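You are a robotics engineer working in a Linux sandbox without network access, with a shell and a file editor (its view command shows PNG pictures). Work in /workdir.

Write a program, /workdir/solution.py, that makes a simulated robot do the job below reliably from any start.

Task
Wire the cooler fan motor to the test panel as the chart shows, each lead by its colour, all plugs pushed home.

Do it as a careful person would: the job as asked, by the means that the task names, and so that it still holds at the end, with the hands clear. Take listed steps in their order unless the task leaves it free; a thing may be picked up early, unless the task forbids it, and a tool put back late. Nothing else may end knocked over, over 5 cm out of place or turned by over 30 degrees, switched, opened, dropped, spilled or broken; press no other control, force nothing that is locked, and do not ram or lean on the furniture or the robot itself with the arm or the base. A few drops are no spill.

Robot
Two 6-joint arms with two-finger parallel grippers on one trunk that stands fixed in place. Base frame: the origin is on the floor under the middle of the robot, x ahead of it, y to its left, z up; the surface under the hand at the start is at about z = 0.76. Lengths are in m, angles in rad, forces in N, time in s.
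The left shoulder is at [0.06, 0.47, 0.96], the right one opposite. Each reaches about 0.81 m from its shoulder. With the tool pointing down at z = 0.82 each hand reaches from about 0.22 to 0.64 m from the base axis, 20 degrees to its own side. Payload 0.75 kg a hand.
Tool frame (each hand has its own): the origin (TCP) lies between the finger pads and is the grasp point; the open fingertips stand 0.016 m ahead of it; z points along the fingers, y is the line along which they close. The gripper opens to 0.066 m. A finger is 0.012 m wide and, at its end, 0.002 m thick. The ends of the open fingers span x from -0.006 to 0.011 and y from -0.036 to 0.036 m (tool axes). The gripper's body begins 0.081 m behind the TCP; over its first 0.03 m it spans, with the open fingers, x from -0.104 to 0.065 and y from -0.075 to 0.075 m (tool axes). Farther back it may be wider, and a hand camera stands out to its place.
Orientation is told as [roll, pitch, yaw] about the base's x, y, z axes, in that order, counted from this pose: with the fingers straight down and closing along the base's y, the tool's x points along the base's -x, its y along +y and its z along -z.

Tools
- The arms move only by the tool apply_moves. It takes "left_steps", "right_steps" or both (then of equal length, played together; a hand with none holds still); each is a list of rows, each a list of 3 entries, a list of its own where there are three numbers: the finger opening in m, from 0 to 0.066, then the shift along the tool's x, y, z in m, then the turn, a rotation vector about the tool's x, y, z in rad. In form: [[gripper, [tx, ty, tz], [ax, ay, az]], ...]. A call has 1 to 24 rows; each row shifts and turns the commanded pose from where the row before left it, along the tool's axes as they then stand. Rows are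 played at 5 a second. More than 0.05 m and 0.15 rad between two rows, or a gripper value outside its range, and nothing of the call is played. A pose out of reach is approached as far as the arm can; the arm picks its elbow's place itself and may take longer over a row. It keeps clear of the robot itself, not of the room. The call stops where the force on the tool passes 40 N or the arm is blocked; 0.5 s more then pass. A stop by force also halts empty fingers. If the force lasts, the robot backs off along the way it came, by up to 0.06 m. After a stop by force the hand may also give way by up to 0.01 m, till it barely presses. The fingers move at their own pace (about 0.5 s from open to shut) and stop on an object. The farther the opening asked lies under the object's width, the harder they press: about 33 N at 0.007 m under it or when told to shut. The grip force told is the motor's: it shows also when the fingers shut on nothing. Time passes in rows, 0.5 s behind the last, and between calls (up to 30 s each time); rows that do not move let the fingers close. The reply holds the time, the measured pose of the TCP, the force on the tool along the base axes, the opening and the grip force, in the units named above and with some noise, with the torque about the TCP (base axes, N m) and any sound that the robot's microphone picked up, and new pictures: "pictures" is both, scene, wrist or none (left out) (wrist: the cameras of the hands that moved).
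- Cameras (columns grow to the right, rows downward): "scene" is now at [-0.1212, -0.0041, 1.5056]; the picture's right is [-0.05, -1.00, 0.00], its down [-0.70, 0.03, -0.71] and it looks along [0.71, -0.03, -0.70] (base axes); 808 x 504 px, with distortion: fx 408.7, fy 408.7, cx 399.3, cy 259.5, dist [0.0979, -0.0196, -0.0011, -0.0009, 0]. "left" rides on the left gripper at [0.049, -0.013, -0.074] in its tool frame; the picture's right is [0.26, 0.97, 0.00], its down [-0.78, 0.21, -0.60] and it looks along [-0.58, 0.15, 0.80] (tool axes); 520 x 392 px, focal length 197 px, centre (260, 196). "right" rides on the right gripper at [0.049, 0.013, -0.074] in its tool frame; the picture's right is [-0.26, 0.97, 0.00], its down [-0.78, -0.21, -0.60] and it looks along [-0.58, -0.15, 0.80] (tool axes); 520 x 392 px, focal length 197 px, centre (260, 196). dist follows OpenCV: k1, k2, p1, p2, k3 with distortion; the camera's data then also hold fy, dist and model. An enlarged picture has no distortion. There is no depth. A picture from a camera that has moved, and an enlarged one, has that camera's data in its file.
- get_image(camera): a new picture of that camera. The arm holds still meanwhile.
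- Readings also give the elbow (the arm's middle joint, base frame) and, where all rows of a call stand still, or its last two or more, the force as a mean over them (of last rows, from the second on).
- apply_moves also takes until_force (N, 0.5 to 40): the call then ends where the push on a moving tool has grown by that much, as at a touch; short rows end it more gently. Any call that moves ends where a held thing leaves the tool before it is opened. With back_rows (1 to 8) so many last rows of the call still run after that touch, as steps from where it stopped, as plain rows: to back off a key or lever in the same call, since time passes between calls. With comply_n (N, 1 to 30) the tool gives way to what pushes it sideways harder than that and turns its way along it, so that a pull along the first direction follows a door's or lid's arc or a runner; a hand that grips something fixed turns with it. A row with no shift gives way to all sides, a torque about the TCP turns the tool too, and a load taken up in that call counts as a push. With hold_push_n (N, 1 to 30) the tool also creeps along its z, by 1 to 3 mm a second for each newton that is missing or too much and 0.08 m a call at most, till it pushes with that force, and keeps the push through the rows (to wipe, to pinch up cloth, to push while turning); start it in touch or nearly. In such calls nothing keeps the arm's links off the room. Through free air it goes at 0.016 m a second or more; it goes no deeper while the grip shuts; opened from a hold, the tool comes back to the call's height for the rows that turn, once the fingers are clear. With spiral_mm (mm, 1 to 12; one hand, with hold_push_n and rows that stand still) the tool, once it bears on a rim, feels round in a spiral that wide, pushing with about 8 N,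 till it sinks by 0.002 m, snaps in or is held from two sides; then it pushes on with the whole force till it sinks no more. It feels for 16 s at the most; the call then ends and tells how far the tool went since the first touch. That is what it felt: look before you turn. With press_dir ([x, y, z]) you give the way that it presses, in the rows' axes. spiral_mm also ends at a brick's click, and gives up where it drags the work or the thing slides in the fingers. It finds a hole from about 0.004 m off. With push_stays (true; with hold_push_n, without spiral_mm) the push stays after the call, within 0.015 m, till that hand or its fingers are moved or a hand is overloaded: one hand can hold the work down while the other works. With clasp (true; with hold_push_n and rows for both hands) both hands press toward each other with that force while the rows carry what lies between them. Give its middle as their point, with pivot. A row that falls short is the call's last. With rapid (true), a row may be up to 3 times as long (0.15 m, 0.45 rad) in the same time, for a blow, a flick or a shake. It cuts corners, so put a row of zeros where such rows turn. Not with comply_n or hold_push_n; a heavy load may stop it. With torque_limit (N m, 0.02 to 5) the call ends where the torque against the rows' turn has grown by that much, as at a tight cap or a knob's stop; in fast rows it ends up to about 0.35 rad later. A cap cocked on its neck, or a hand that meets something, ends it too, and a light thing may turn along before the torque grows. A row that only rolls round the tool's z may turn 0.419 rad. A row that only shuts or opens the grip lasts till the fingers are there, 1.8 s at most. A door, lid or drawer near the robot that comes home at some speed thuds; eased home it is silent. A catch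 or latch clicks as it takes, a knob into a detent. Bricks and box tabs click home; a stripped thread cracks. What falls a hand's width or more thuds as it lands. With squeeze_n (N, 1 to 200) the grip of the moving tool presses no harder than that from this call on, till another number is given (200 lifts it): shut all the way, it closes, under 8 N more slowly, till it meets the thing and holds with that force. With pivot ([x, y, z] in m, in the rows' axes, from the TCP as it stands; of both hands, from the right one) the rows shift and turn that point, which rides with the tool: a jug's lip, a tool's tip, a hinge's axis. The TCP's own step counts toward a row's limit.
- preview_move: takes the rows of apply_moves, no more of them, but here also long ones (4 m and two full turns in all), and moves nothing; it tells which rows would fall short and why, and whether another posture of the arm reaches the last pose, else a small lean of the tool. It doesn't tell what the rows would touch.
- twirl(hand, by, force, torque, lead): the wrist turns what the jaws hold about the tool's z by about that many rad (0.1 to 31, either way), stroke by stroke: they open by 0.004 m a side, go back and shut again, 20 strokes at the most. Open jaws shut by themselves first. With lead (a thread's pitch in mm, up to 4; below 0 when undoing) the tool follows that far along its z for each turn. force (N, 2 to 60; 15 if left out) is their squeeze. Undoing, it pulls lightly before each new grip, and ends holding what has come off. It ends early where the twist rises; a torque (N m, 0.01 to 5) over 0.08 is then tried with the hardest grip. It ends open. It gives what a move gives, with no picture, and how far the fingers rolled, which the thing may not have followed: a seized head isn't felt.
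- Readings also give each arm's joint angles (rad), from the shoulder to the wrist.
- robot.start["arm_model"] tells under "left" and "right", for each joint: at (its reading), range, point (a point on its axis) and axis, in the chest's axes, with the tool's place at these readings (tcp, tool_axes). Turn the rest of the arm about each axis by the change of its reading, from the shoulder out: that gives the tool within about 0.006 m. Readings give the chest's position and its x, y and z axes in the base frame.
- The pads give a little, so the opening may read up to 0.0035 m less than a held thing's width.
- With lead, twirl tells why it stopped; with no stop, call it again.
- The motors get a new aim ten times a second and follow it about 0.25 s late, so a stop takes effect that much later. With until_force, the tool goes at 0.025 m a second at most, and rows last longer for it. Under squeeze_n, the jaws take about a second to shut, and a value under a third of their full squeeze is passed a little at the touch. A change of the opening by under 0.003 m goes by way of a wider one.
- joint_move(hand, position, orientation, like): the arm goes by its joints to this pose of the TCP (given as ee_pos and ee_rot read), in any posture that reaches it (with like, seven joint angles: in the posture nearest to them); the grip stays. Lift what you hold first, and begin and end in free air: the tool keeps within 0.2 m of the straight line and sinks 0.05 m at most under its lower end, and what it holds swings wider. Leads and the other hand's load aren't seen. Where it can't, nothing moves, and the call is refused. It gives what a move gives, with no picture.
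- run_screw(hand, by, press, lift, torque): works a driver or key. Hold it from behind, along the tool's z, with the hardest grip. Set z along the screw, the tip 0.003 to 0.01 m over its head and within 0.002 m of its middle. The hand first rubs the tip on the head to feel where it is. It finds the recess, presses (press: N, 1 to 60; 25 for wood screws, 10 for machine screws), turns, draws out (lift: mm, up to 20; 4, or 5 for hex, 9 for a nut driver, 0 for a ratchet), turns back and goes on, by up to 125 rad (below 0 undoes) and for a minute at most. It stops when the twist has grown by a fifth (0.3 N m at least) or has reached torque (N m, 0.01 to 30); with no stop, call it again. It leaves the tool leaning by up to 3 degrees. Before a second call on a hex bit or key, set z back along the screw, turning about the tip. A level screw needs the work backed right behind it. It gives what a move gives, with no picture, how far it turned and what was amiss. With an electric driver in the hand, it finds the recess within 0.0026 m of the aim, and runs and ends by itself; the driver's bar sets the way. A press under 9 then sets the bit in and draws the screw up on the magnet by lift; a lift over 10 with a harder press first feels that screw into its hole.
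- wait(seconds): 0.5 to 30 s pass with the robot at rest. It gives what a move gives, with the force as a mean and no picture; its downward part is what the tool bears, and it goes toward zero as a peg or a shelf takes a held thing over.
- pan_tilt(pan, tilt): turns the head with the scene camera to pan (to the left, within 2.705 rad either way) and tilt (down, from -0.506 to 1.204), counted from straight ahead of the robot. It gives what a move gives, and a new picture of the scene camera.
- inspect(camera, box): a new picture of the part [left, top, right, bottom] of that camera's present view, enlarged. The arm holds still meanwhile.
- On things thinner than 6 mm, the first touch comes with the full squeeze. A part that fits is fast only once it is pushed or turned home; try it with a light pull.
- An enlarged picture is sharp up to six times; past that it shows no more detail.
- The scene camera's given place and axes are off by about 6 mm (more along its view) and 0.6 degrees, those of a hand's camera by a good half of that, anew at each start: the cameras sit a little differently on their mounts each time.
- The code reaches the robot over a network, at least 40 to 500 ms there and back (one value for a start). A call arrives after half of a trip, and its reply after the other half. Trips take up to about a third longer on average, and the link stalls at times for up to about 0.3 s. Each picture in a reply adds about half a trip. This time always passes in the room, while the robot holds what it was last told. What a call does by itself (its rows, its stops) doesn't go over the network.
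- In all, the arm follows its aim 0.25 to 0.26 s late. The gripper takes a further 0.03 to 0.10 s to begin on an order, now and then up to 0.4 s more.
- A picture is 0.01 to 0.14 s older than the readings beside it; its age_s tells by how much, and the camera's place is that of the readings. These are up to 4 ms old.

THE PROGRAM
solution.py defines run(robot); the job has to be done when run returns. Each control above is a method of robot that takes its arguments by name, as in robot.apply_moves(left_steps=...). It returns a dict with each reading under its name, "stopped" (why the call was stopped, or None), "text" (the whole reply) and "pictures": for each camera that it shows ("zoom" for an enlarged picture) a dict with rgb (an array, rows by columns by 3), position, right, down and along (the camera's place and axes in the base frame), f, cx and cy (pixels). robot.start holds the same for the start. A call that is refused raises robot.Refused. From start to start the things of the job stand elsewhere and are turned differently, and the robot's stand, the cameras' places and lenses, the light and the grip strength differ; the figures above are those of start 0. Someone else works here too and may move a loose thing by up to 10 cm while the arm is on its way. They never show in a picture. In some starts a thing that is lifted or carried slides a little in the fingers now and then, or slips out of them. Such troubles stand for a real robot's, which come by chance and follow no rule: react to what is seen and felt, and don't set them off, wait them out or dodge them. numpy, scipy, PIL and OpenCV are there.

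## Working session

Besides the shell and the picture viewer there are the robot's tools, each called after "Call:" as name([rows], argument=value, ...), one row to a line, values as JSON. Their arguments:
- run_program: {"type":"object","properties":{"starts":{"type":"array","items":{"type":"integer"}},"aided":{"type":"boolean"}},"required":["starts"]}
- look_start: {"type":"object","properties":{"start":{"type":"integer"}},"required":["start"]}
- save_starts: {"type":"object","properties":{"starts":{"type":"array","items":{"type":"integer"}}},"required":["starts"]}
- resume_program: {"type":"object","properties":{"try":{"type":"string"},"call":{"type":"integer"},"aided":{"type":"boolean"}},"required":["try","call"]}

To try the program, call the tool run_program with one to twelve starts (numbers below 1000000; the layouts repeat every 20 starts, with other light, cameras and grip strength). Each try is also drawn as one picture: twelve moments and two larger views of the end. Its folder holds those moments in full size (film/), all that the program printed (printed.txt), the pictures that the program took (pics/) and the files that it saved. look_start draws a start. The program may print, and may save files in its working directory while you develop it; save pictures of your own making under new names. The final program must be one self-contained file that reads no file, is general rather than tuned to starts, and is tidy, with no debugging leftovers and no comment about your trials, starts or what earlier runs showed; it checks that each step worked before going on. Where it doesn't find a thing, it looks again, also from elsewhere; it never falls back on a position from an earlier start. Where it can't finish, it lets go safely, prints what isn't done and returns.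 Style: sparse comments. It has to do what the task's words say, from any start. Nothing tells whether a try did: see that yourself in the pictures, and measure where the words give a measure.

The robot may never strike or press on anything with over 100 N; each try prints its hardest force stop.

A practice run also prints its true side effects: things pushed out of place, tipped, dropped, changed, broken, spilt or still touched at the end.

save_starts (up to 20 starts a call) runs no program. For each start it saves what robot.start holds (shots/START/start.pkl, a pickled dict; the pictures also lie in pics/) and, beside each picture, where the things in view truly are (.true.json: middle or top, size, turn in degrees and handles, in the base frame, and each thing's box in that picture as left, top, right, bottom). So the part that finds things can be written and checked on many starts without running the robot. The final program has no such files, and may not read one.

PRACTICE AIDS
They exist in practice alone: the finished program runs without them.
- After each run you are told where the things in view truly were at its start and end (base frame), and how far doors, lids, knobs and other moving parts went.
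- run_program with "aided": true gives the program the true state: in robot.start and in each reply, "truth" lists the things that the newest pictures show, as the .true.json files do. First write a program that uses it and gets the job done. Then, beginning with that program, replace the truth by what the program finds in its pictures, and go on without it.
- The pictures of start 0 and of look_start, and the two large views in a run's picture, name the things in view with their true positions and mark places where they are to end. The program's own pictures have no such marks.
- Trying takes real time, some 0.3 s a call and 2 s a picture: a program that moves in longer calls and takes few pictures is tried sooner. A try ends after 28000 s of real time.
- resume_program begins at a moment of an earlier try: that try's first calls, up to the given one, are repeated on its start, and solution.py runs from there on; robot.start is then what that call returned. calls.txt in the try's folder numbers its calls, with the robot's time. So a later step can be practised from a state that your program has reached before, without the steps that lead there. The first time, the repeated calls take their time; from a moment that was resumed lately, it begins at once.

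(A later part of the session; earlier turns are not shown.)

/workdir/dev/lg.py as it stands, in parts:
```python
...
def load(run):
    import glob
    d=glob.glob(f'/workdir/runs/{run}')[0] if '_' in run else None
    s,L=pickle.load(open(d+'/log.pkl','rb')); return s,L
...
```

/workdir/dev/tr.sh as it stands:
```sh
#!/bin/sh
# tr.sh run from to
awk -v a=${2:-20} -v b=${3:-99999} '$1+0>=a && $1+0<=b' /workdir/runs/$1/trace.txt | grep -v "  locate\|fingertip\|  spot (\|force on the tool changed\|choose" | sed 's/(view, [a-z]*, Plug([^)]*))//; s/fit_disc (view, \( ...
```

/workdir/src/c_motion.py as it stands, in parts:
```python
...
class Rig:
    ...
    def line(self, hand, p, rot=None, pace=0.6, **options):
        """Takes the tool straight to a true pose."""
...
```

```bash
cd /workdir; W=110 dev/tr.sh 013_start12 38 54;  W=110 dev/tr.sh 013_start12 159 174; W=110 dev/tr.sh 013_start12 332 350; W=150 dev/tr.sh 013_start12 350 9999 | grep -v "tip \[\|held_plug\|disc" | cut -c1-140
```

```text
 38 held_plug -> Plug([2.3 -0.4 10.7],[-0.91 0. 0.41],0.97)
 38 disc [0.4462 -0.0701 0.802 ] 0.0040) -> ([0.4462 -0.0701 0.8026], 0.5500)
 40 tip [-4.5 0.8 0.9] F [-9.2 11.6 1.1] [93]
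 41 tip [-2.5 -0.7 1.2] F [-9.4 13.8 1.7] [93]
 42 tip [0.5 1. -0.1] F [-9.9 13.9 0.8] [93]
 43 tip [1.6 -0.8 -0.6] F [-10.5 13.4 1.9] [93]
 44 tip [2.5 -1. 0.4] F [-5. 3.4 2.4] [92]
 45 tip [3.8 -1. 0.3] F [-8.8 8.3 1.1] [93]
 46 tip [4.1 -1. 0.4] F [-11.2 10.6 0. ] [92]
 47 tip [7.7 -1.1 0. ] F [-0.4 -6.4 0.5] [93]
 48 tip [7.9 -1.2 0.1] F [-5.7 -0. 1.9] [93]
 49 tip [8.4 -1.3 0. ] F [-3. -9.6 1.9] [93]
 50 tip [8.6 -1.2 0. ] F [-2.5 -13.3 1.1] [93]
 51 tip [9.5 -1.8 0.1] F [-1.4 -16.5 1.7] [93]
 52 tip [9.8 -1.8 0.1] F [-5.6 -13.4 0.8] [93]
 53 ! stopped in row 2 (left hand): the arm was blocked; the commanded pose is now the measured one None 
 53 tip [9.9 -1. 0.3] F [-1.7 3.4 2.5] [93]
 54 tip [10. -0.9 0.3] F [-8.5 9.8 2.9] [93]
 54 push (left, OUT, -0.1745, 0.0003) -> False
 159 held_plug -> Plug([-1.7 0. 13.3],[-0.9 0.01 0.44],0.83)
 159 disc [0.4465 -0.0703 0.802 ] 0.0040) -> ([0.4465 -0.0704 0.802 ], 0.5250)
 161 tip [-4.5 1.2 0.4] F [-0.6 -0.7 1.5] [89]
 162 tip [-2.4 0.4 0.3] F [-0. 1.3 1.6] [89]
 163 tip [-0.1 -1.5 0.3] F [-4.4 -9.2 1.5] [89]
 164 tip [1.7 -0.4 0.1] F [-3.7 -8.7 2.3] [89]
 165 tip [4.2 -0.1 0.3] F [-5.7 -9.6 2. ] [89]
 166 tip [5.4 0.3 -0.5] F [-6.7 -10.4 2.6] [90]
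 167 tip [6. 0.2 -0.6] F [-8.7 -10.3 2.6] [90]
 168 tip [8.5 -0. -0.4] F [-8. -8.6 1.3] [90]
 169 tip [9.7 0.2 -0.6] F [-9.3 -9.7 0.4] [90]
 170 tip [10. -0.1 -0.4] F [-11.6 -10.6 1.7] [90]
 171 tip [10.6 -0. -0.7] F [-13.2 -7.7 2.7] [90]
 172 tip [11.2 -0.1 -0.7] F [-13.9 -5.7 1.3] [90]
 173 ! None snap 
 173 tip [14.4 -0.6 0. ] F [-14.1 -6.8 -2.9] [89]
 174 tip [14.4 -0.1 -0. ] F [1.8 5.3 2.8] [89]
 174 push (right, OUT, 0.0000, 0.0003) -> True
 332 held_plug -> Plug([-2.1 0.4 16.8],[-0.91 -0. 0.41],0.86)
 332 disc [0.46 0.0542 0.802 ] 0.0040) -> ([0.46 0.0543 0.8017], 0.5500)
 334 tip [-3.8 -1.1 1.2] F [-6.3 8.1 0.8] [88]
 335 tip [-1.9 0.4 0.4] F [-7.2 8.1 0.7] [88]
 336 tip [0.5 -0.7 -0.2] F [-6.5 8.4 1.3] [88]
 337 tip [3.1 0.4 0.5] F [-7.7 8. 1.3] [88]
 338 tip [4.9 -0.6 -0. ] F [-7.4 7.9 1.2] [88]
 339 tip [6.3 -0.1 -0.8] F [-9.3 8.6 0.5] [88]
 340 tip [7. -0.3 -1. ] F [-8.8 8.2 0.6] [88]
 341 tip [7.5 -0.4 -1. ] F [-9.7 6.2 -0.7] [88]
 342 tip [8.5 -0.4 -1. ] F [-6.5 2.3 -2.4] [87]
 343 tip [10.2 -0.3 -0.8] F [-8. 0.9 -3.5] [87]
 344 tip [10.9 -0.6 -0.6] F [-13.2 6. -3. ] [87]
 345 tip [11.4 -0.7 -0.6] F [-15.9 6.4 -4. ] [87]
 346 tip [11.7 -0.4 -1. ] F [-14.6 3.7 -4.3] [87]
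 347 tip [12. -0.5 -0.9] F [-12.4 -2.9 -4.5] [87]
 348 tip [15.7 1.3 0.7] F [-15.8 3. -7.8] [84]
 349 tip [19.6 3.9 1.8] F [-20.3 5.2 -4.5] [83]
 350 tip [19.9 4.9 1.9] F [-1.9 2. -1. ] [83]
 350 push (left, N, 0.0000, 0.0003) -> False
 350 push (left, N, 0.0000, 0.0003) -> False
 374 push (left, N, 0.0000, 0.0008) -> False
 379 insert SETBACK the black plug did not go into N
 379 > recover (black)
 379 > lay (left, black)
 382 touch_down (left, [0.4031 0.06 0.7794], R) -> 0.0019
 384 > look ()
 388 TRUTH bla(415,60,6|90) bla(431,156,42|90) blu(423,242,6|90) blu(452,-14,42|91) red(320,-265,6|90) red(363,-255,6|90) yel(430,236,42|90)
 388 loose_plugs (black, ) -> (Plug([412.3 59.2 765.8],[0.97 -0.25 -0. ],0.95))
 388 > pick (black, Plan(0.3 left t26 s0 Plug([412.3 59.2 765.8],[0.97 -0.25 -0. ],0.95) N))
 393 touch_down (left, [0.4069 0.0604 0.7792], R) -> -0.0011
 396 > insert (left, black, N)
 396 approach (left, N) -> (0.0000, [0.9446 0.4142 1.5491 -0.3569 0.9088 1.0048])
 398 sight (view, 1) -> {IN,START,L,4 uF}
 419 push (left, N, 0.0000, 0.0003) -> False
 444 push (left, N, 0.0000, 0.0008) -> False
 466 ! stopped in row 2 (left hand): the arm was blocked; the commanded pose is now the measured one None 
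 467 push (left, N, 0.0000, -0.0010) -> False
 489 ! None snap 
 490 push (left, N, 0.0000, 0.0020) -> True
 492 > look ()
 496 TRUTH bla(431,156,42|90) bla(477,72,42|90) blu(419,237,6|90) blu(458,-9,42|90) red(320,-265,6|90) red(363,-255,6|90) yel(430,235,42|90)
 496 loose_plugs (red, ) -> (Plug([361.6 -258.6 765.8],[-0.23 0.97 0. ],1.00), Plug([318.6 -268.5 765.8],[-0.23 0.97 0. ],1.00))
 496 > pick (red, Plan(0.8 right t26 s0 Plug([318.6 -268.5 765.8],[-0.23 0.97 0. ],1.00) IN))
 501 touch_down (right, [0.3198 -0.2747 0.7792], R) -> -0.0020
 504 > insert (right, red, IN)
 504 approach (right, IN) -> (0.0000, [1.0777 0.4763 1.4549 -0.4812 1.1238 1.5633])
 507 sight (view, 1) -> {IN,L,4 uF}
 526 ! None snap 
 527 push (right, IN, 0.0000, 0.0003) -> True
 529 > look ()
 533 TRUTH bla(431,156,42|90) bla(477,72,42|90) blu(419,237,6|90) blu(458,-9,42|90) red(353,-180,6|90) red(438,-91,42|90) yel(430,235,42|90)
 533 loose_plugs (red, ) -> (Plug([349.6 -179.3 765.8],[0.56 -0.83 -0. ],1.00))
 533 > pick (red, Plan(0.3 right t26 s0 Plug([349.6 -179.3 765.8],[0.56 -0.83 -0. ],1.00) L))
 538 touch_down (right, [0.347 -0.1747 0.7792], R) -> -0.0016
 541 > insert (right, red, L)
 541 approach (right, L) -> (0.0000, [1.0505 0.3488 1.6556 -0.4853 1.0403 1.557 ])
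 543 sight (view, 1) -> {L,4 uF}
 561 ! None snap 
 562 push (right, L, 0.0000, 0.0003) -> True
 564 > look ()
 568 TRUTH bla(431,156,42|90) bla(477,72,42|90) blu(419,237,6|90) blu(458,-9,42|90) red(428,-132,42|90) red(438,-91,42|90) yel(430,235,42|90
```

View /workdir/runs/013_start12/film.png

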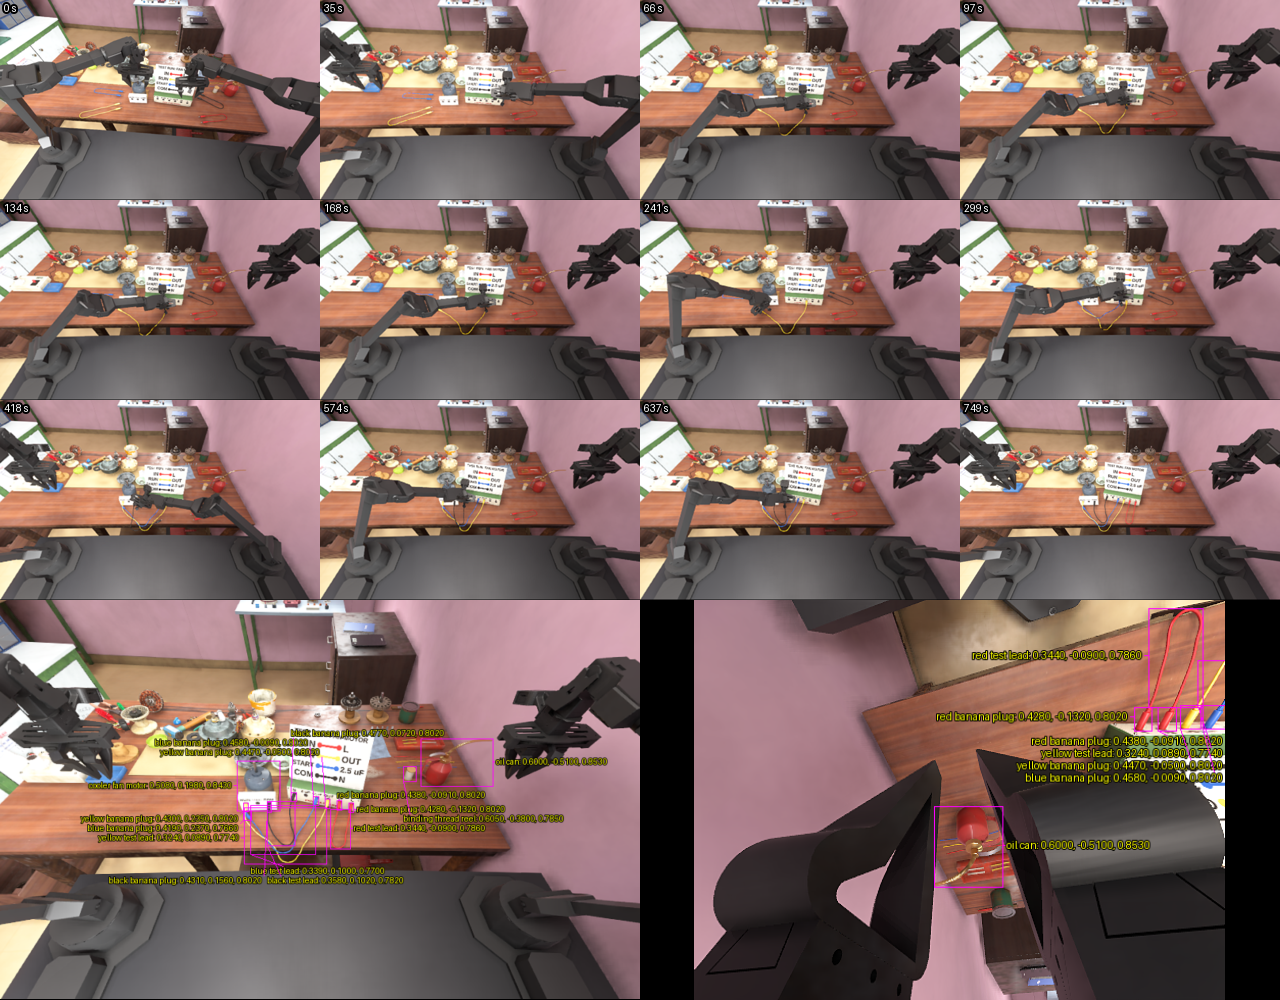

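```bash
cd /workdir; for s in 0 2; do echo == $s; W=190 dev/tr.sh 013_start$s 20 9999 | grep -v "tip \[\|held_plug\|disc\|sight\|approach\|> look\|> insert\|loose_plugs\|> recover" | sed 's/Plug(\[\([^ ]*\) \([^ ]*\) [^]]*\],\[\([^ ]*\) \([^ ]*\) [^]]*\]/P(\1 \2|\3 \4/; s/touch_down.*->/touch/; s/|9[0-9])/)/g'; done
```

```text
== 0
 23 TRUTH bla(541,-300,6) bla(584,-306,6) blu(441,310,6) blu(482,294,6) red(338,-328,6) red(382,-332,6) yel(346,143,6) yel(390,143,6)
 23 > pick (yellow, Plan(1.8 left t26 s0 P(343.4 149.3|-0.01 -1.,0.99) OUT))
 28 touch -0.0012
 50 push (left, OUT, -0.5236, 0.0003) -> False
 69 ! None snap 
 70 push (left, OUT, -0.5236, 0.0008) -> True
 76 TRUTH bla(541,-300,6) bla(584,-306,6) blu(441,310,6) blu(482,294,6) red(338,-328,6) red(382,-332,6) yel(406,119,6) yel(441,-140,42)
 76 > pick (yellow, Plan(0.7 left t31 s-12 P(401.5 119.9|0.69 0.72,1.00) RUN))
 82 touch -0.0020
 103 ! None snap 
 104 push (left, RUN, 0.0000, 0.0003) -> True
 110 TRUTH bla(541,-300,6) bla(584,-306,6) blu(441,310,6) blu(482,294,6) red(338,-328,6) red(382,-332,6) yel(415,176,42) yel(441,-140,42)
 110 > pick (blue, Plan(1.2 left t26 s0 P(437.1 314.7|-0.37 -0.93,1.00) 2.5 uF))
 115 touch -0.0012
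 141 ! stopped in row 2 (left hand): the arm was blocked; the commanded pose is now the measured one None 
 142 push (left, 2.5 uF, -0.3491, 0.0003) -> False
 161 ! None snap 
 162 push (left, 2.5 uF, -0.3491, 0.0008) -> True
 168 TRUTH bla(541,-300,6) bla(584,-306,6) blu(383,150,6) blu(440,-98,42) red(338,-328,6) red(382,-332,6) yel(415,176,42) yel(441,-140,42)
 168 > pick (blue, Plan(3.7 left t36 s12 P(376.6 150.3|0.68 0.73,1.00) START))
 174 touch 0.0122
 174 pick SETBACK the fingers came down on something
 180 TRUTH bla(541,-300,6) bla(584,-306,6) blu(383,150,6) blu(440,-98,42) red(338,-328,6) red(382,-332,6) yel(415,176,42) yel(441,-140,42)
 180 > pick (blue, Plan(3.7 left t36 s12 P(376.6 150.2|0.68 0.73,1.00) START))
 186 touch 0.0131
 186 pick SETBACK the fingers came down on something
 192 TRUTH bla(541,-300,6) bla(584,-306,6) blu(383,150,6) blu(440,-98,42) red(338,-328,6) red(382,-332,6) yel(415,176,42) yel(441,-140,42)
 192 > pick (blue, Plan(3.7 left t36 s12 P(376.5 150.2|0.68 0.73,1.00) START))
 198 touch -0.0015
 218 push (left, START, 0.0000, 0.0003) -> False
 236 ! None snap 
 237 push (left, START, 0.0000, 0.0008) -> True
 243 TRUTH bla(541,-300,6) bla(584,-306,6) blu(417,136,42) blu(440,-98,42) red(338,-328,6) red(382,-332,6) yel(415,176,42) yel(441,-140,42)
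 243 > pick (black, Plan(1.2 right t36 s0 P(536.1 -299.9|0.1 0.99,0.85) COM))
 248 touch -0.0026
 255 insert SETBACK COM is not where it was seen
 255 > lay (right, black)
 257 touch -0.0010
 263 TRUTH bla(311,-84,9|102) bla(325,30,6) blu(417,136,42) blu(440,-98,42) red(338,-328,6) red(382,-332,6) yel(415,176,42) yel(441,-140,42)
 263 > pick (black, Plan(0.2 left t26 s0 P(318.4 32.6|1. 0.01,0.97) COM))
 270 touch -0.0010
 296 ! None snap 
 297 push (left, COM, 0.0000, 0.0003) -> True
 303 TRUTH bla(311,-81,6|88) bla(421,95,42|89) blu(417,135,42) blu(440,-98,42) red(338,-328,6) red(382,-332,6) yel(415,175,42) yel(441,-140,42)
 303 > pick (black, Plan(3.3 left t26 s0 P(305.8 -77.1|0.5 -0.87,0.91) N))
 309 touch -0.0012
 318 insert SETBACK the black plug did not go into N
 318 > lay (left, black)
 321 touch 0.0017
 327 TRUTH bla(406,-14,18|88) bla(421,95,42) blu(417,135,42) blu(431,-51,42) red(338,-328,6) red(382,-332,6) yel(415,175,42) yel(419,-91,42)
 330 TRUTH bla(406,-14,18|88) bla(421,95,42) blu(417,135,42) blu(431,-51,42) red(338,-328,6) red(382,-332,6) yel(415,175,42) yel(419,-91,42)
 330 > pick (red, Plan(0.8 right t26 s0 P(334.7 -328.5|0.07 1.,0.99) IN))
 335 touch -0.0015
 359 ! None snap 
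 360 push (right, IN, 0.0000, 0.0003) -> True
 366 TRUTH bla(406,-14,18|88) bla(421,95,42) blu(417,135,42) blu(431,-51,42) red(312,-231,6) red(408,-132,42) yel(415,175,42) yel(419,-91,42)
 366 > pick (red, Plan(0.3 right t26 s0 P(308. -226.9|0.49 -0.87,1.00) L))
 371 touch -0.0015
 395 ! None snap 
 396 push (right, L, 0.0000, 0.0003) -> True
 402 TRUTH bla(406,-14,18|88) bla(421,95,42) blu(417,135,42) blu(431,-51,42) red(397,-172,42) red(408,-132,42) yel(415,175,42) yel(419,-91,42)
== 2
 23 TRUTH bla(387,-303,6) bla(426,-284,6) blu(411,299,6) blu(453,310,6) red(247,-231,6) red(290,-240,6) yel(243,293,6) yel(286,298,6)
 23 > pick (yellow, Plan(1.7 left t26 s-12 P(249. 296.|0.11 -0.99,0.98) OUT))
 28 touch -0.0008
 55 ! None snap 
 56 push (left, OUT, -0.1745, 0.0003) -> True
 62 TRUTH bla(387,-303,6) bla(426,-284,6) blu(411,299,6) blu(453,310,6) red(247,-231,6) red(290,-240,6) yel(316,-104,42) yel(348,256,6)
 65 TRUTH bla(387,-303,6) bla(426,-284,6) blu(411,299,6) blu(453,310,6) red(247,-231,6) red(290,-240,6) yel(316,-104,42) yel(348,256,6)
 68 TRUTH bla(387,-303,6) bla(426,-284,6) blu(411,299,6) blu(453,310,6) red(247,-231,6) red(290,-240,6) yel(316,-104,42) yel(348,256,6)
 71 TRUTH bla(387,-303,6) bla(426,-284,6) blu(411,299,6) blu(453,310,6) red(247,-231,6) red(290,-240,6) yel(316,-104,42) yel(348,256,6)
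 71 > pick (blue, Plan(0.8 left t26 s0 P(416.4 302.1|0.23 -0.97,0.93) 2.5 uF))
 76 touch -0.0014
 99 ! None snap 
 100 push (left, 2.5 uF, 0.0000, 0.0003) -> True
 106 TRUTH bla(387,-303,6) bla(426,-284,6) blu(301,223,6) blu(316,-62,42) red(247,-231,6) red(290,-240,6) yel(294,191,6) yel(316,-104,42)
 109 TRUTH bla(387,-303,6) bla(426,-284,6) blu(301,223,6) blu(316,-62,42) red(247,-231,6) red(290,-240,6) yel(294,191,6) yel(316,-104,42)
 112 TRUTH bla(387,-303,6) bla(426,-284,6) blu(301,223,6) blu(316,-62,42) red(247,-231,6) red(290,-240,6) yel(294,191,6) yel(316,-104,42)
 115 TRUTH bla(387,-303,6) bla(426,-284,6) blu(301,223,6) blu(316,-62,42) red(247,-231,6) red(290,-240,6) yel(294,191,6) yel(316,-104,42)
 115 > pick (black, Plan(0.9 right t21 s0 P(392.2 -306.5|-0.45 0.89,0.95) COM))
 118 spot SETBACK the black plug is not where it was seen
 118 pick SETBACK the black plug is not where it was seen
 123 TRUTH bla(387,-303,6) bla(426,-284,6) blu(301,223,6) blu(316,-62,42) red(247,-231,6) red(290,-240,6) yel(294,191,6) yel(316,-104,42)
 123 > pick (black, Plan(0.9 right t21 s0 P(392.1 -306.2|-0.45 0.89,0.95) COM))
 126 spot SETBACK the black plug is not where it was seen
 126 pick SETBACK the black plug is not where it was seen
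 131 TRUTH bla(387,-303,6) bla(426,-284,6) blu(301,223,6) blu(316,-62,42) red(247,-231,6) red(290,-240,6) yel(294,191,6) yel(316,-104,42)
 131 > pick (black, Plan(0.9 right t21 s0 P(392.1 -306.4|-0.45 0.89,0.95) COM))
 134 spot SETBACK the black plug is not where it was seen
 134 pick SETBACK the black plug is not where it was seen
 139 TRUTH bla(387,-303,6) bla(426,-284,6) blu(301,223,6) blu(316,-62,42) red(247,-231,6) red(290,-240,6) yel(294,191,6) yel(316,-104,42)
 139 > pick (red, Plan(1.5 right t26 s24 P(250. -234.2|0.21 0.98,0.99) IN))
 144 touch -0.0023
 167 ! None snap 
 168 push (right, IN, 0.0000, 0.0003) -> True
 174 TRUTH bla(387,-303,6) bla(426,-284,6) blu(301,223,6) blu(316,-62,42) red(303,-196,9|74) red(315,-146,42) yel(294,191,6) yel(316,-104,42)
 174 > pick (red, Plan(2.4 right t26 s12 P(305. -197.7|0.98 0.19,0.88) L))
 175 ! stopped in row 10 (right hand): the arm was blocked; the commanded pose is now the measured one None 
 175 pick SETBACK the right arm did not get through
 179 TRUTH bla(387,-303,6) bla(426,-284,6) blu(301,223,6) blu(316,-62,42) red(303,-196,9|74) red(315,-146,42) yel(294,191,6) yel(316,-104,42)
 179 > pick (red, Plan(2.4 right t26 s12 P(305. -197.8|0.98 0.2,0.89) L))
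 180 ! stopped in row 10 (right hand): the arm was blocked; the commanded pose is now the measured one None 
 180 pick SETBACK the right arm did not get through
 184 TRUTH bla(387,-303,6) bla(426,-284,6) blu(301,224,6) blu(316,-62,42) red(303,-196,9|74) red(315,-146,42) yel(294,191,6) yel(316,-104,42)
 184 > pick (red, Plan(2.4 right t26 s12 P(305. -197.9|0.98 0.2,0.88) L))
 185 ! stopped in row 10 (right hand): the arm was blocked; the commanded pose is now the measured one None 
 185 pick SETBACK the right arm did not get through
 189 TRUTH bla(387,-303,6) bla(426,-284,6) blu(301,224,6) blu(316,-62,42) red(303,-196,9|74) red(315,-146,42) yel(294,191,6) yel(316,-104,42)
```

View /workdir/runs/013_start2/film.png

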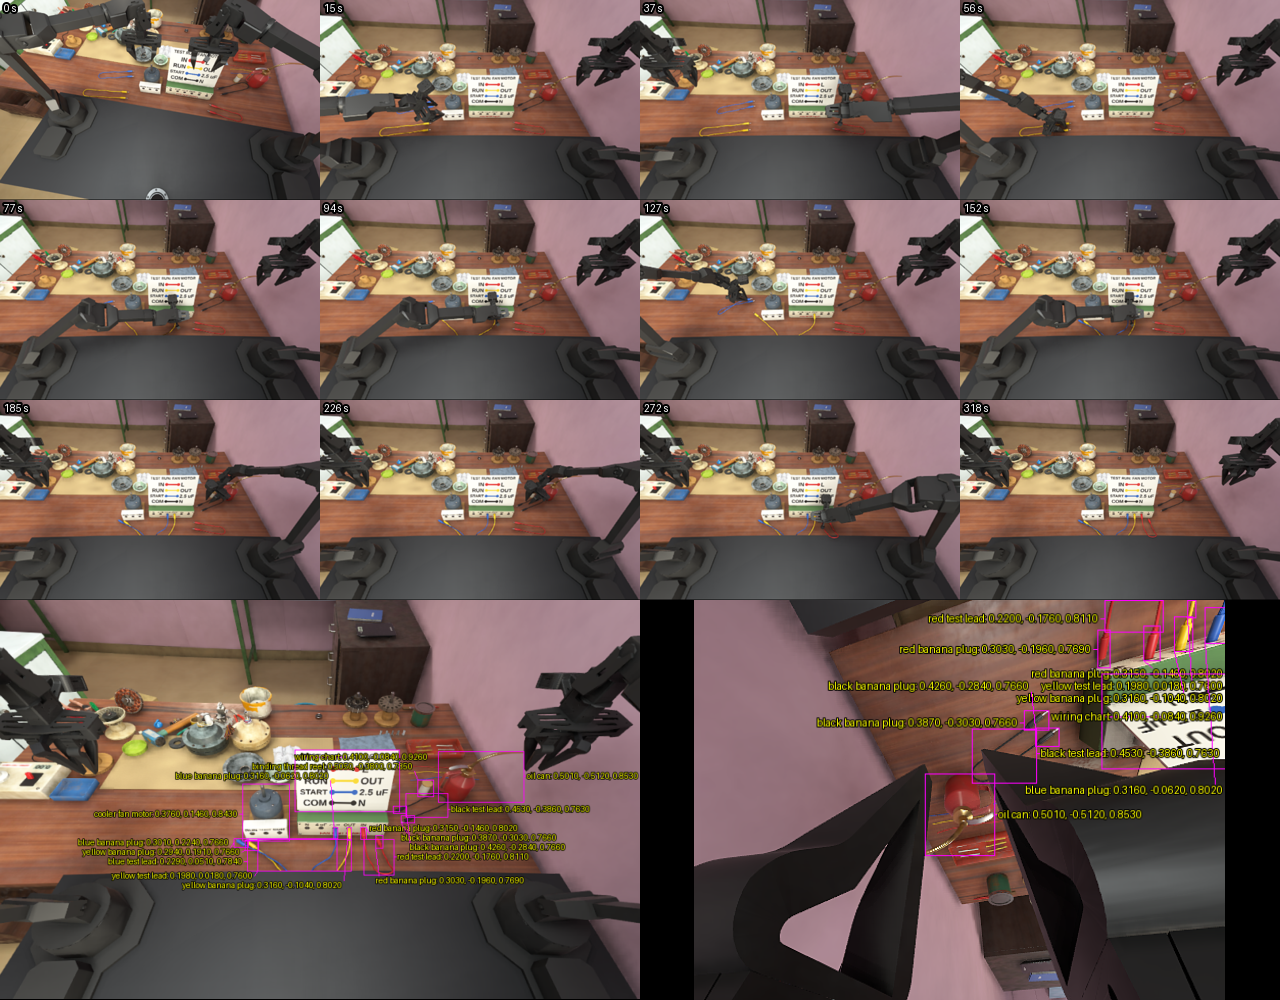

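```bash
cd /workdir; W=150 dev/tr.sh 013_start0 303 322; cat dev/lg.py; sed -n 303,322p runs/013_start0/calls.txt | cut -c1-150; cat runs/013_start0/printed.txt | tail -20
```

```text
 303 TRUTH bla(311,-81,6|88) bla(421,95,42|89) blu(417,135,42|91) blu(440,-98,42|90) red(338,-328,6|90) red(382,-332,6|90) yel(415,175,42|90) yel(441,
 303 loose_plugs (black, ) -> (Plug([305.8 -77.1 765.8],[0.5 -0.87 -0. ],0.91))
 303 > pick (black, Plan(3.3 left t26 s0 Plug([305.8 -77.1 765.8],[0.5 -0.87 -0. ],0.91) N))
 309 touch_down (left, [0.3025 -0.072 0.7792], R) -> -0.0012
 312 held_plug -> Plug([0.3 0.1 18. ],[-0.72 -0. 0.69],0.70)
 312 > insert (left, black, N)
 312 approach (left, N) -> (0.0000, [1.2489 0.6502 1.269 -0.8146 1.0725 1.5732])
 314 sight (view, 1) -> {N}
 316 held_plug -> Plug([-0.4 -0. 18.3],[-0.72 0. 0.69],0.81)
 316 disc [0.4475 -0.0117 0.802 ] 0.0070) -> ([0.4475 -0.0113 0.8019], 0.2500)
 318 held_plug -> Plug([-0.5 -0.2 17.9],[-0.72 0.01 0.69],0.80)
 318 disc [0.4475 -0.0117 0.802 ] 0.0040) -> ([0.4475 -0.011 0.8019], 0.1250)
 318 insert SETBACK the black plug did not go into N
 318 > recover (black)
 318 > lay (left, black)
 321 touch_down (left, [0.3871 -0.015 0.7793], R) -> 0.0017
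import pickle,cv2,numpy as np,sys
def load(run):
    import glob
    d=glob.glob(f'/workdir/runs/{run}')[0] if '_' in run else None
    s,L=pickle.load(open(d+'/log.pkl','rb')); return s,L
def pic(L,i):
    p=list(L[i-1][2]['pictures'].values())[0]; return cv2.imdecode(p['rgb'],1)[:,:,::-1].copy()
def mont(ims,cols,w,out='/workdir/pics/a.png'):
    h=max(int(i.shape[0]*w/i.shape[1]) for i,_ in ims); T=[]
    for i,t in ims:
        c=np.zeros((h,w,3),np.uint8); j=cv2.resize(i,(w,int(i.shape[0]*w/i.shape[1])),interpolation=cv2.INTER_AREA); c[:j.shape[0]]=j; cv2.putText(c,str(t),(3,14),0,0.5,(0,255,0),1); T.append(c)
    while len(T)%cols: T.append(T[0]*0)
    cv2.imwrite(out,np.vstack([np.hstack(T[k:k+cols]) for k in range(0,len(T),cols)]))
if __name__=='__main__':
    cols,w=int(sys.argv[1]),int(sys.argv[2]); ims=[]
    for a in sys.argv[3:]:
        if '_' in a: s,L=load(a); name=a[9:]
        elif '-' in a:
            lo,hi=map(int,a.split('-')); ims+=[(pic(L,i),f'{name}:{i}') for i in range(lo,min(hi,len(L))+1) if not isinstance(L[i-1][2],str) and L[i-1][2]['pictures']]
        else: ims.append((pic(L,int(a)),f'{name}:{a}'))
    mont(ims,cols,w)
303 459.4 s inspect
304 468.3 s apply_moves
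305 468.5 s inspect
306 470.3 s apply_moves
307 470.6 s inspect
308 471.9 s apply_moves
309 474.0 s apply_moves
310 475.1 s apply_moves
311 476.9 s apply_moves
312 477.1 s inspect
313 482.4 s apply_moves
314 482.6 s get_image
315 485.0 s apply_moves
316 485.2 s inspect
317 486.5 s apply_moves
318 486.8 s inspect
319 490.6 s apply_moves
320 493.6 s apply_moves
321 495.7 s apply_moves
322 496.8 s apply_moves
the fingers came down on something
the fingers came down on something
COM is not where it was seen
the black plug did not go into N
no hand can get at the black plug
Not done: the black lead is not plugged into N.
```

```bash
cd /workdir; python3 dev/lg.py 3 520 013_start0 301 305 312 314 316 325
```

```text
(no output)
```

View /workdir/pics/a.png

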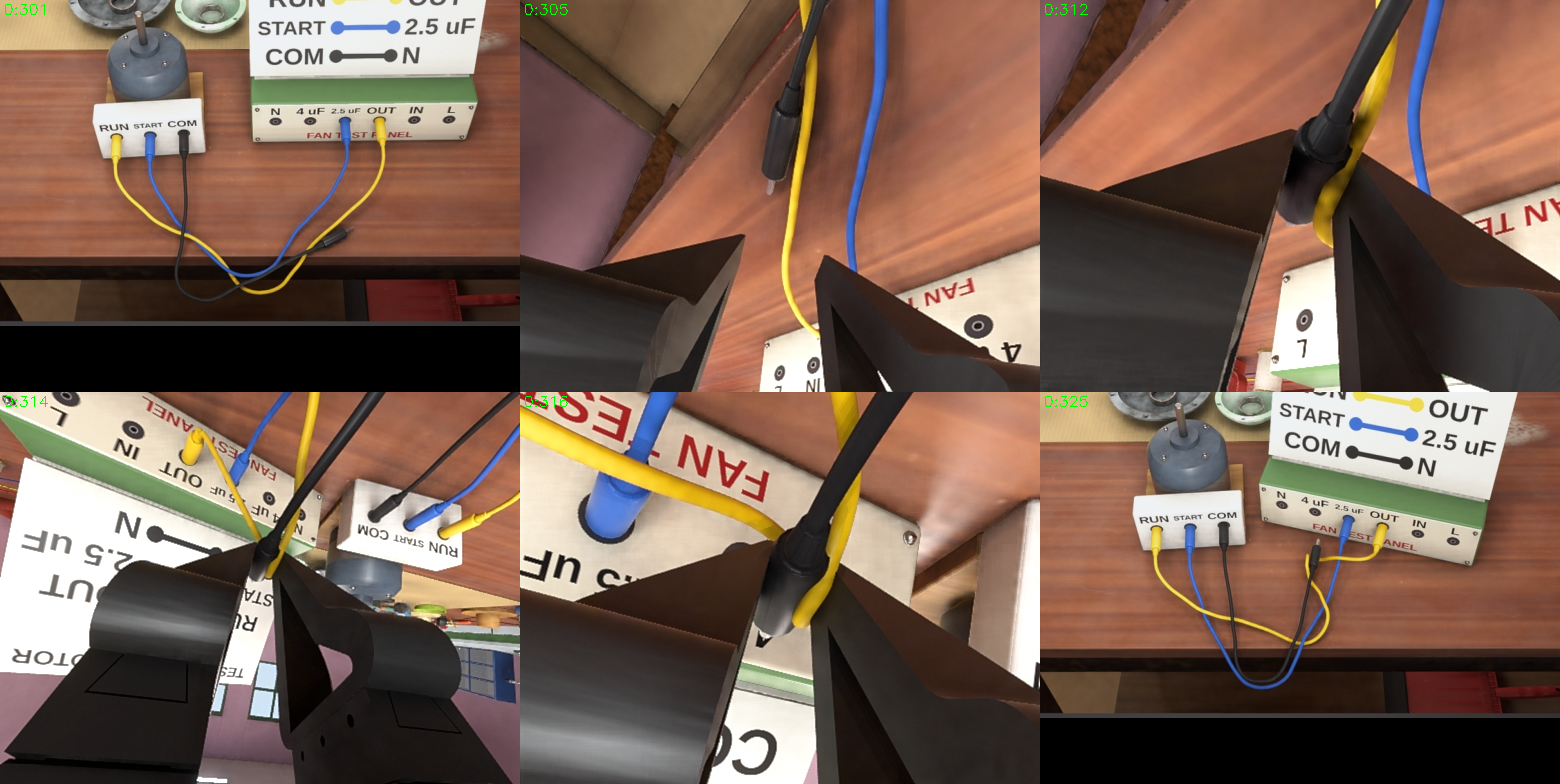

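```bash
cd /workdir; cat dev/lay.py; ls shots | tr '\n' ' '; ls shots/3 shots/3/pics; python3 -c "
import json
d=json.load(open('shots/3/pics/000_scene.true.json'))
print(json.dumps(d)[:2500])"
```

```text
import json,numpy as np,glob
for s in range(20):
    T={}
    for f in glob.glob(f'shots/{s}/pics/*true.json'):
        for t in json.load(open(f))['things']:
            T[(t['name'],tuple(t['centre']))]=t
    out=[]
    for n in ('cooler fan motor','fan test panel'):
        for k,t in T.items():
            if k[0]==n: out.append('%s %.2f %.2f %d'%(n[0],*t['centre'][:2],t['yaw']+90))
    for c in ('yellow','blue','red','black'):
        out.append(c[:3]+' '+' '.join('(%.2f %.2f %d)'%(*t['centre'][:2],t['yaw']) for k,t in T.items() if k[0]==c+' banana plug'))
    print(s,' | '.join(out))
0 1 10 11 12 13 14 15 16 17 18 19 2 3 4 5 6 7 8 9 shots/3:
pics
start.pkl

shots/3/pics:
000_left.json
000_left.png
000_left.true.json
000_right.json
000_right.png
000_right.true.json
000_scene.json
000_scene.png
000_scene.true.json
{"time_s": 0.0, "things": [{"name": "red test lead", "centre": [0.197, -0.325, 0.762], "corners": [[0.151, -0.366, 0.76], [0.177, -0.38, 0.761], [0.257, -0.283, 0.766], [0.223, -0.256, 0.766]], "top_z": 0.766, "box": [542, 270, 580, 291]}, {"name": "red banana plug", "centre": [0.238, -0.237, 0.766], "size": [0.011, 0.011, 0.052], "yaw": -42.0, "tilt": 90, "foot_top_z": [0.76, 0.771], "box": [525, 266, 544, 282]}, {"name": "red banana plug", "centre": [0.272, -0.264, 0.766], "size": [0.011, 0.011, 0.052], "yaw": -39.0, "tilt": 90, "foot_top_z": [0.76, 0.771], "box": [537, 255, 555, 271]}, {"name": "yellow test lead", "centre": [0.283, 0.377, 0.762], "corners": [[0.253, 0.475, 0.762], [0.282, 0.263, 0.766], [0.326, 0.265, 0.766], [0.286, 0.48, 0.762]], "top_z":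 0.766, "box": [263, 207, 347, 224]}, {"name": "yellow banana plug", "centre": [0.283, 0.239, 0.766], "size": [0.011, 0.011, 0.052], "yaw": 2.0, "tilt": 90, "foot_top_z": [0.76, 0.771], "box": [343, 222, 363, 227]}, {"name": "yellow banana plug", "centre": [0.327, 0.241, 0.766], "size": [0.011, 0.011, 0.052], "yaw": 9.0, "tilt": 90, "foot_top_z": [0.76, 0.771], "box": [347, 209, 366, 214]}, {"name": "blue test lead", "centre": [0.334, 0.434, 0.762], "corners": [[0.312, 0.515, 0.762], [0.318, 0.337, 0.766], [0.362, 0.34, 0.766], [0.344, 0.513, 0.762]], "top_z": 0.766, "box": [259, 188, 325, 209]}, {"name": "blue banana plug", "centre": [0.319, 0.313, 0.766], "size": [0.011, 0.011, 0.052], "yaw": 42.0, "tilt": 90, "foot_top_z": [0.76, 0.771], "box": [321, 207, 340, 212]}, {"name": "blue banana plug", "centre": [0.363, 0.316, 0.766], "size": [0.011, 0.011, 0.052], "yaw": 3.0, "tilt": 90, "foot_top_z": [0.76, 0.771], "box": [325, 194, 344, 199]}, {"name": "black test lead", "centre": [0.35, -0.357, 0.763], "corners": [[0.311, -0.411, 0.762], [0.341, -0.42, 0.762], [0.402, -0.292, 0.766], [0.361, -0.275, 0.766]], "top_z": 0.766, "box": [550, 221, 614, 262]}, {"name": "black banana plug", "centre": [0.371, -0.252, 0.766], "size": [0.011, 0.011, 0.052], "yaw": -24.0, "tilt": 90, "foot_top_z": [0.76, 0.771], "box": [532, 224, 551, 235]}, {"name": "black banana plug", "centre": [0.411, -0.27, 0.766], "size": [0.011, 0.011, 0.052], "yaw": -24.0, "tilt": 90, "foot_top_z": [0.76, 0.771], "box": [539, 212, 559, 223]}, {"name": "wiring chart", "centre": [0.41, -0.042, 0.926], "size": [0.27, 0.084, 0.185], "yaw": -100.0, "tilt": 0, "foot_top_z": [0.834, 1.019], "box": [413, 103, 552, 217]}, {"name": "fan test panel"
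```

```bash
cd /workdir; cat > dev/lay2.py <<'E'
import json,numpy as np,glob,cv2
ims=[]
for s in range(20):
    T={}
    for f in glob.glob(f'shots/{s}/pics/*true.json'):
        for t in json.load(open(f))['things']:
            T[(t['name'],tuple(t['centre']))]=t
    W,H=390,210; im=np.full((H,W,3),235,np.uint8)
    def P(p): return (int(W/2-p[1]*320),int(H-(p[0]-0.08)*320))
    cv2.line(im,P((0.21,.6)),P((0.21,-.6)),(180,180,180),1)
    for k,t in T.items():
        n=t['name']; col={'yel':(0,190,220),'blu':(220,80,0),'red':(0,0,220),'bla':(0,0,0)}.get(n[:3],(0,140,0))
        if 'plug' in n: cv2.circle(im,P(t['centre']),3,col,-1)
        elif 'corners' in t: cv2.polylines(im,[np.array([P(c) for c in t['corners']])],True,col,1)
        elif 'size' in t:
            a=np.radians(t['yaw']); u=np.array([np.cos(a),np.sin(a)]); v=np.array([-u[1],u[0]]); c=np.array(t['centre'][:2])
            cv2.polylines(im,[np.array([P(c+i*u*t['size'][0]/2+j*v*t['size'][1]/2) for i,j in ((1,1),(1,-1),(-1,-1),(-1,1))])],True,col,1)
    cv2.putText(im,str(s),(3,14),0,.5,(0,0,0),1); cv2.rectangle(im,(0,0),(W-1,H-1),(0,0,0),1); ims.append(im)
cv2.imwrite('pics/a.png',np.vstack([np.hstack(ims[i:i+4]) for i in range(0,20,4)]))
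E
python3 dev/lay2.py
```

```text
(no output)
```

View /workdir/pics/a.png

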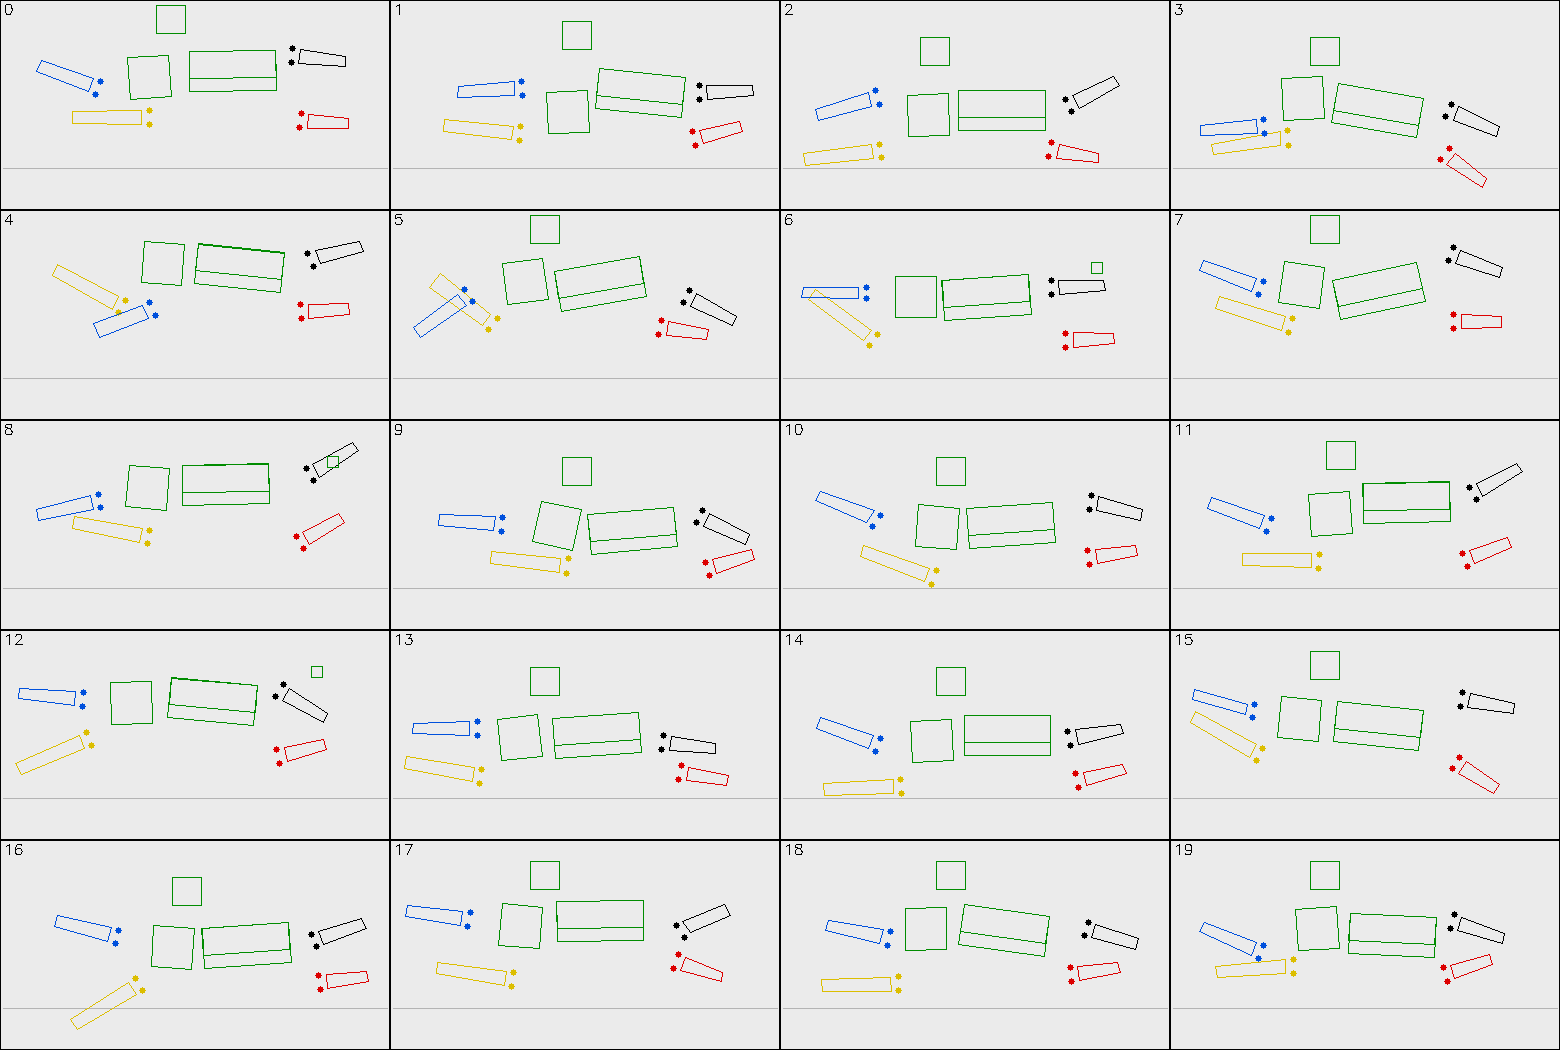

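```bash
cd /workdir; for s in 13; do echo == $s; W=190 dev/tr.sh 013_start$s 20 9999 | grep -v "tip \[\|disc\|sight\|approach\|> look\|loose_plugs\|> recover" | sed 's/Plug(\[\([^ ]*\) \([^ ]*\) [^]]*\],\[\([^ ]*\) \([^ ]*\) [^]]*\]/P(\1 \2|\3 \4/; s/touch_down.*->/touch/; s/|9[0-9])/)/g' | grep -v held_plug | uniq -f1; done
```

```text
== 13
 23 TRUTH bla(364,-240,6) bla(407,-245,6) blu(407,337,6) blu(451,336,6) red(269,-293,6) red(312,-300,6) yel(258,330,6) yel(301,322,6)
 23 > pick (yellow, Plan(1.1 left t26 s0 P(263.7 332.4|-0.18 -0.98,0.99) OUT))
 28 touch -0.0005
 31 > insert (left, yellow, OUT)
 53 ! None snap 
 54 push (left, OUT, -0.1745, 0.0003) -> True
 60 TRUTH bla(364,-240,6) bla(407,-245,6) blu(407,337,6) blu(451,336,6) red(269,-293,6) red(312,-300,6) yel(334,-64,42) yel(434,286,6)
 60 > pick (yellow, Plan(11.4 left t36 s-36 P(437.5 286.4|1. 0.05,1.00) RUN))
 66 touch 0.0030
 68 ! stopped in row 4 (left hand): the held thing left the tool; the commanded pose is now the measured one None 
 68 pick SETBACK the plug slipped out of the fingers
 74 TRUTH bla(364,-240,6) bla(407,-245,6) blu(407,337,6) blu(451,336,6) red(269,-293,6) red(312,-300,6) yel(334,-64,42) yel(439,289,6)
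 74 > pick (yellow, Plan(10.4 left t36 s-36 P(442.4 288.9|1. 0.04,1.00) RUN))
 81 touch 0.0013
 83 ! stopped in row 4 (left hand): the held thing left the tool; the commanded pose is now the measured one None 
 83 pick SETBACK the plug slipped out of the fingers
 89 TRUTH bla(364,-240,6) bla(407,-245,6) blu(407,337,6) blu(451,336,6) red(269,-293,6) red(312,-300,6) yel(334,-64,42) yel(444,287,6)
 89 > pick (yellow, Plan(8.6 left t36 s-36 P(447.4 287.7|1. -0.02,1.00) RUN))
 94 touch -0.0012
 97 > insert (left, yellow, RUN)
 116 ! None snap 
 117 push (left, RUN, 0.0000, 0.0003) -> True
 123 TRUTH bla(364,-240,6) bla(407,-245,6) blu(407,337,6) blu(451,336,6) red(269,-293,6) red(312,-300,6) yel(319,236,42) yel(334,-64,42)
 123 > pick (blue, Plan(0.9 left t26 s0 P(413.7 339.5|-0.02 -1.,1.00) 2.5 uF))
 128 touch -0.0012
 131 > insert (left, blue, 2.5 uF)
 152 ! None snap 
 153 push (left, 2.5 uF, 0.0000, 0.0003) -> True
 159 TRUTH bla(364,-240,6) bla(407,-245,6) blu(331,-23,42) blu(336,279,6) red(269,-293,6) red(312,-300,6) yel(319,236,42) yel(334,-65,42)
 168 > pick (black, Plan(1.4 right t31 s0 P(367.7 -242.6|0.14 0.99,0.93) COM))
 172 spot SETBACK the black plug is not where it was seen
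 172 pick SETBACK the black plug is not where it was seen
 178 TRUTH bla(364,-240,6) bla(407,-245,6) blu(331,-23,42) blu(336,279,6) red(269,-293,6) red(312,-300,6) yel(319,236,42) yel(334,-65,42)
 178 > pick (black, Plan(1.4 right t31 s0 P(367.7 -242.6|0.14 0.99,0.93) COM))
 182 spot SETBACK the black plug is not where it was seen
 182 pick SETBACK the black plug is not where it was seen
 188 TRUTH bla(364,-240,6) bla(407,-245,6) blu(331,-23,42) blu(336,279,6) red(269,-293,6) red(312,-300,6) yel(319,236,42) yel(334,-65,42)
 188 > pick (black, Plan(1.4 right t31 s0 P(367.7 -242.6|0.14 0.99,0.93) COM))
 192 spot SETBACK the black plug is not where it was seen
 192 pick SETBACK the black plug is not where it was seen
 198 TRUTH bla(364,-240,6) bla(407,-245,6) blu(331,-23,42) blu(336,279,6) red(269,-293,6) red(312,-300,6) yel(319,236,42) yel(334,-65,42)
 198 > pick (red, Plan(1.0 right t26 s12 P(272.7 -295.|0.18 0.98,0.93) IN))
 203 ! stopped in row 6 (right hand): the force on the tool passed its limit at 40 N (the readings are from after the None 
 203 touch -0.0018
 206 > insert (right, red, IN)
 228 ! None snap 
 229 push (right, IN, 0.0000, 0.0003) -> True
 235 TRUTH bla(364,-240,6) bla(407,-245,6) blu(331,-23,42) blu(336,279,6) red(293,-236,6|88) red(337,-107,42) yel(319,236,42) yel(334,-65,42)
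 235 > pick (red, Plan(0.3 right t26 s0 P(295.3 -234.3|0.74 -0.67,1.00) L))
 240 touch -0.0017
 243 > insert (right, red, L)
 263 ! None snap 
 264 push (right, L, 0.0000, 0.0003) -> True
 270 TRUTH bla(364,-240,6) bla(407,-245,6) blu(331,-23,42) blu(336,279,6) red(337,-107,42) red(339,-149,42) yel(319,236,42) yel(334,-65,42)
```

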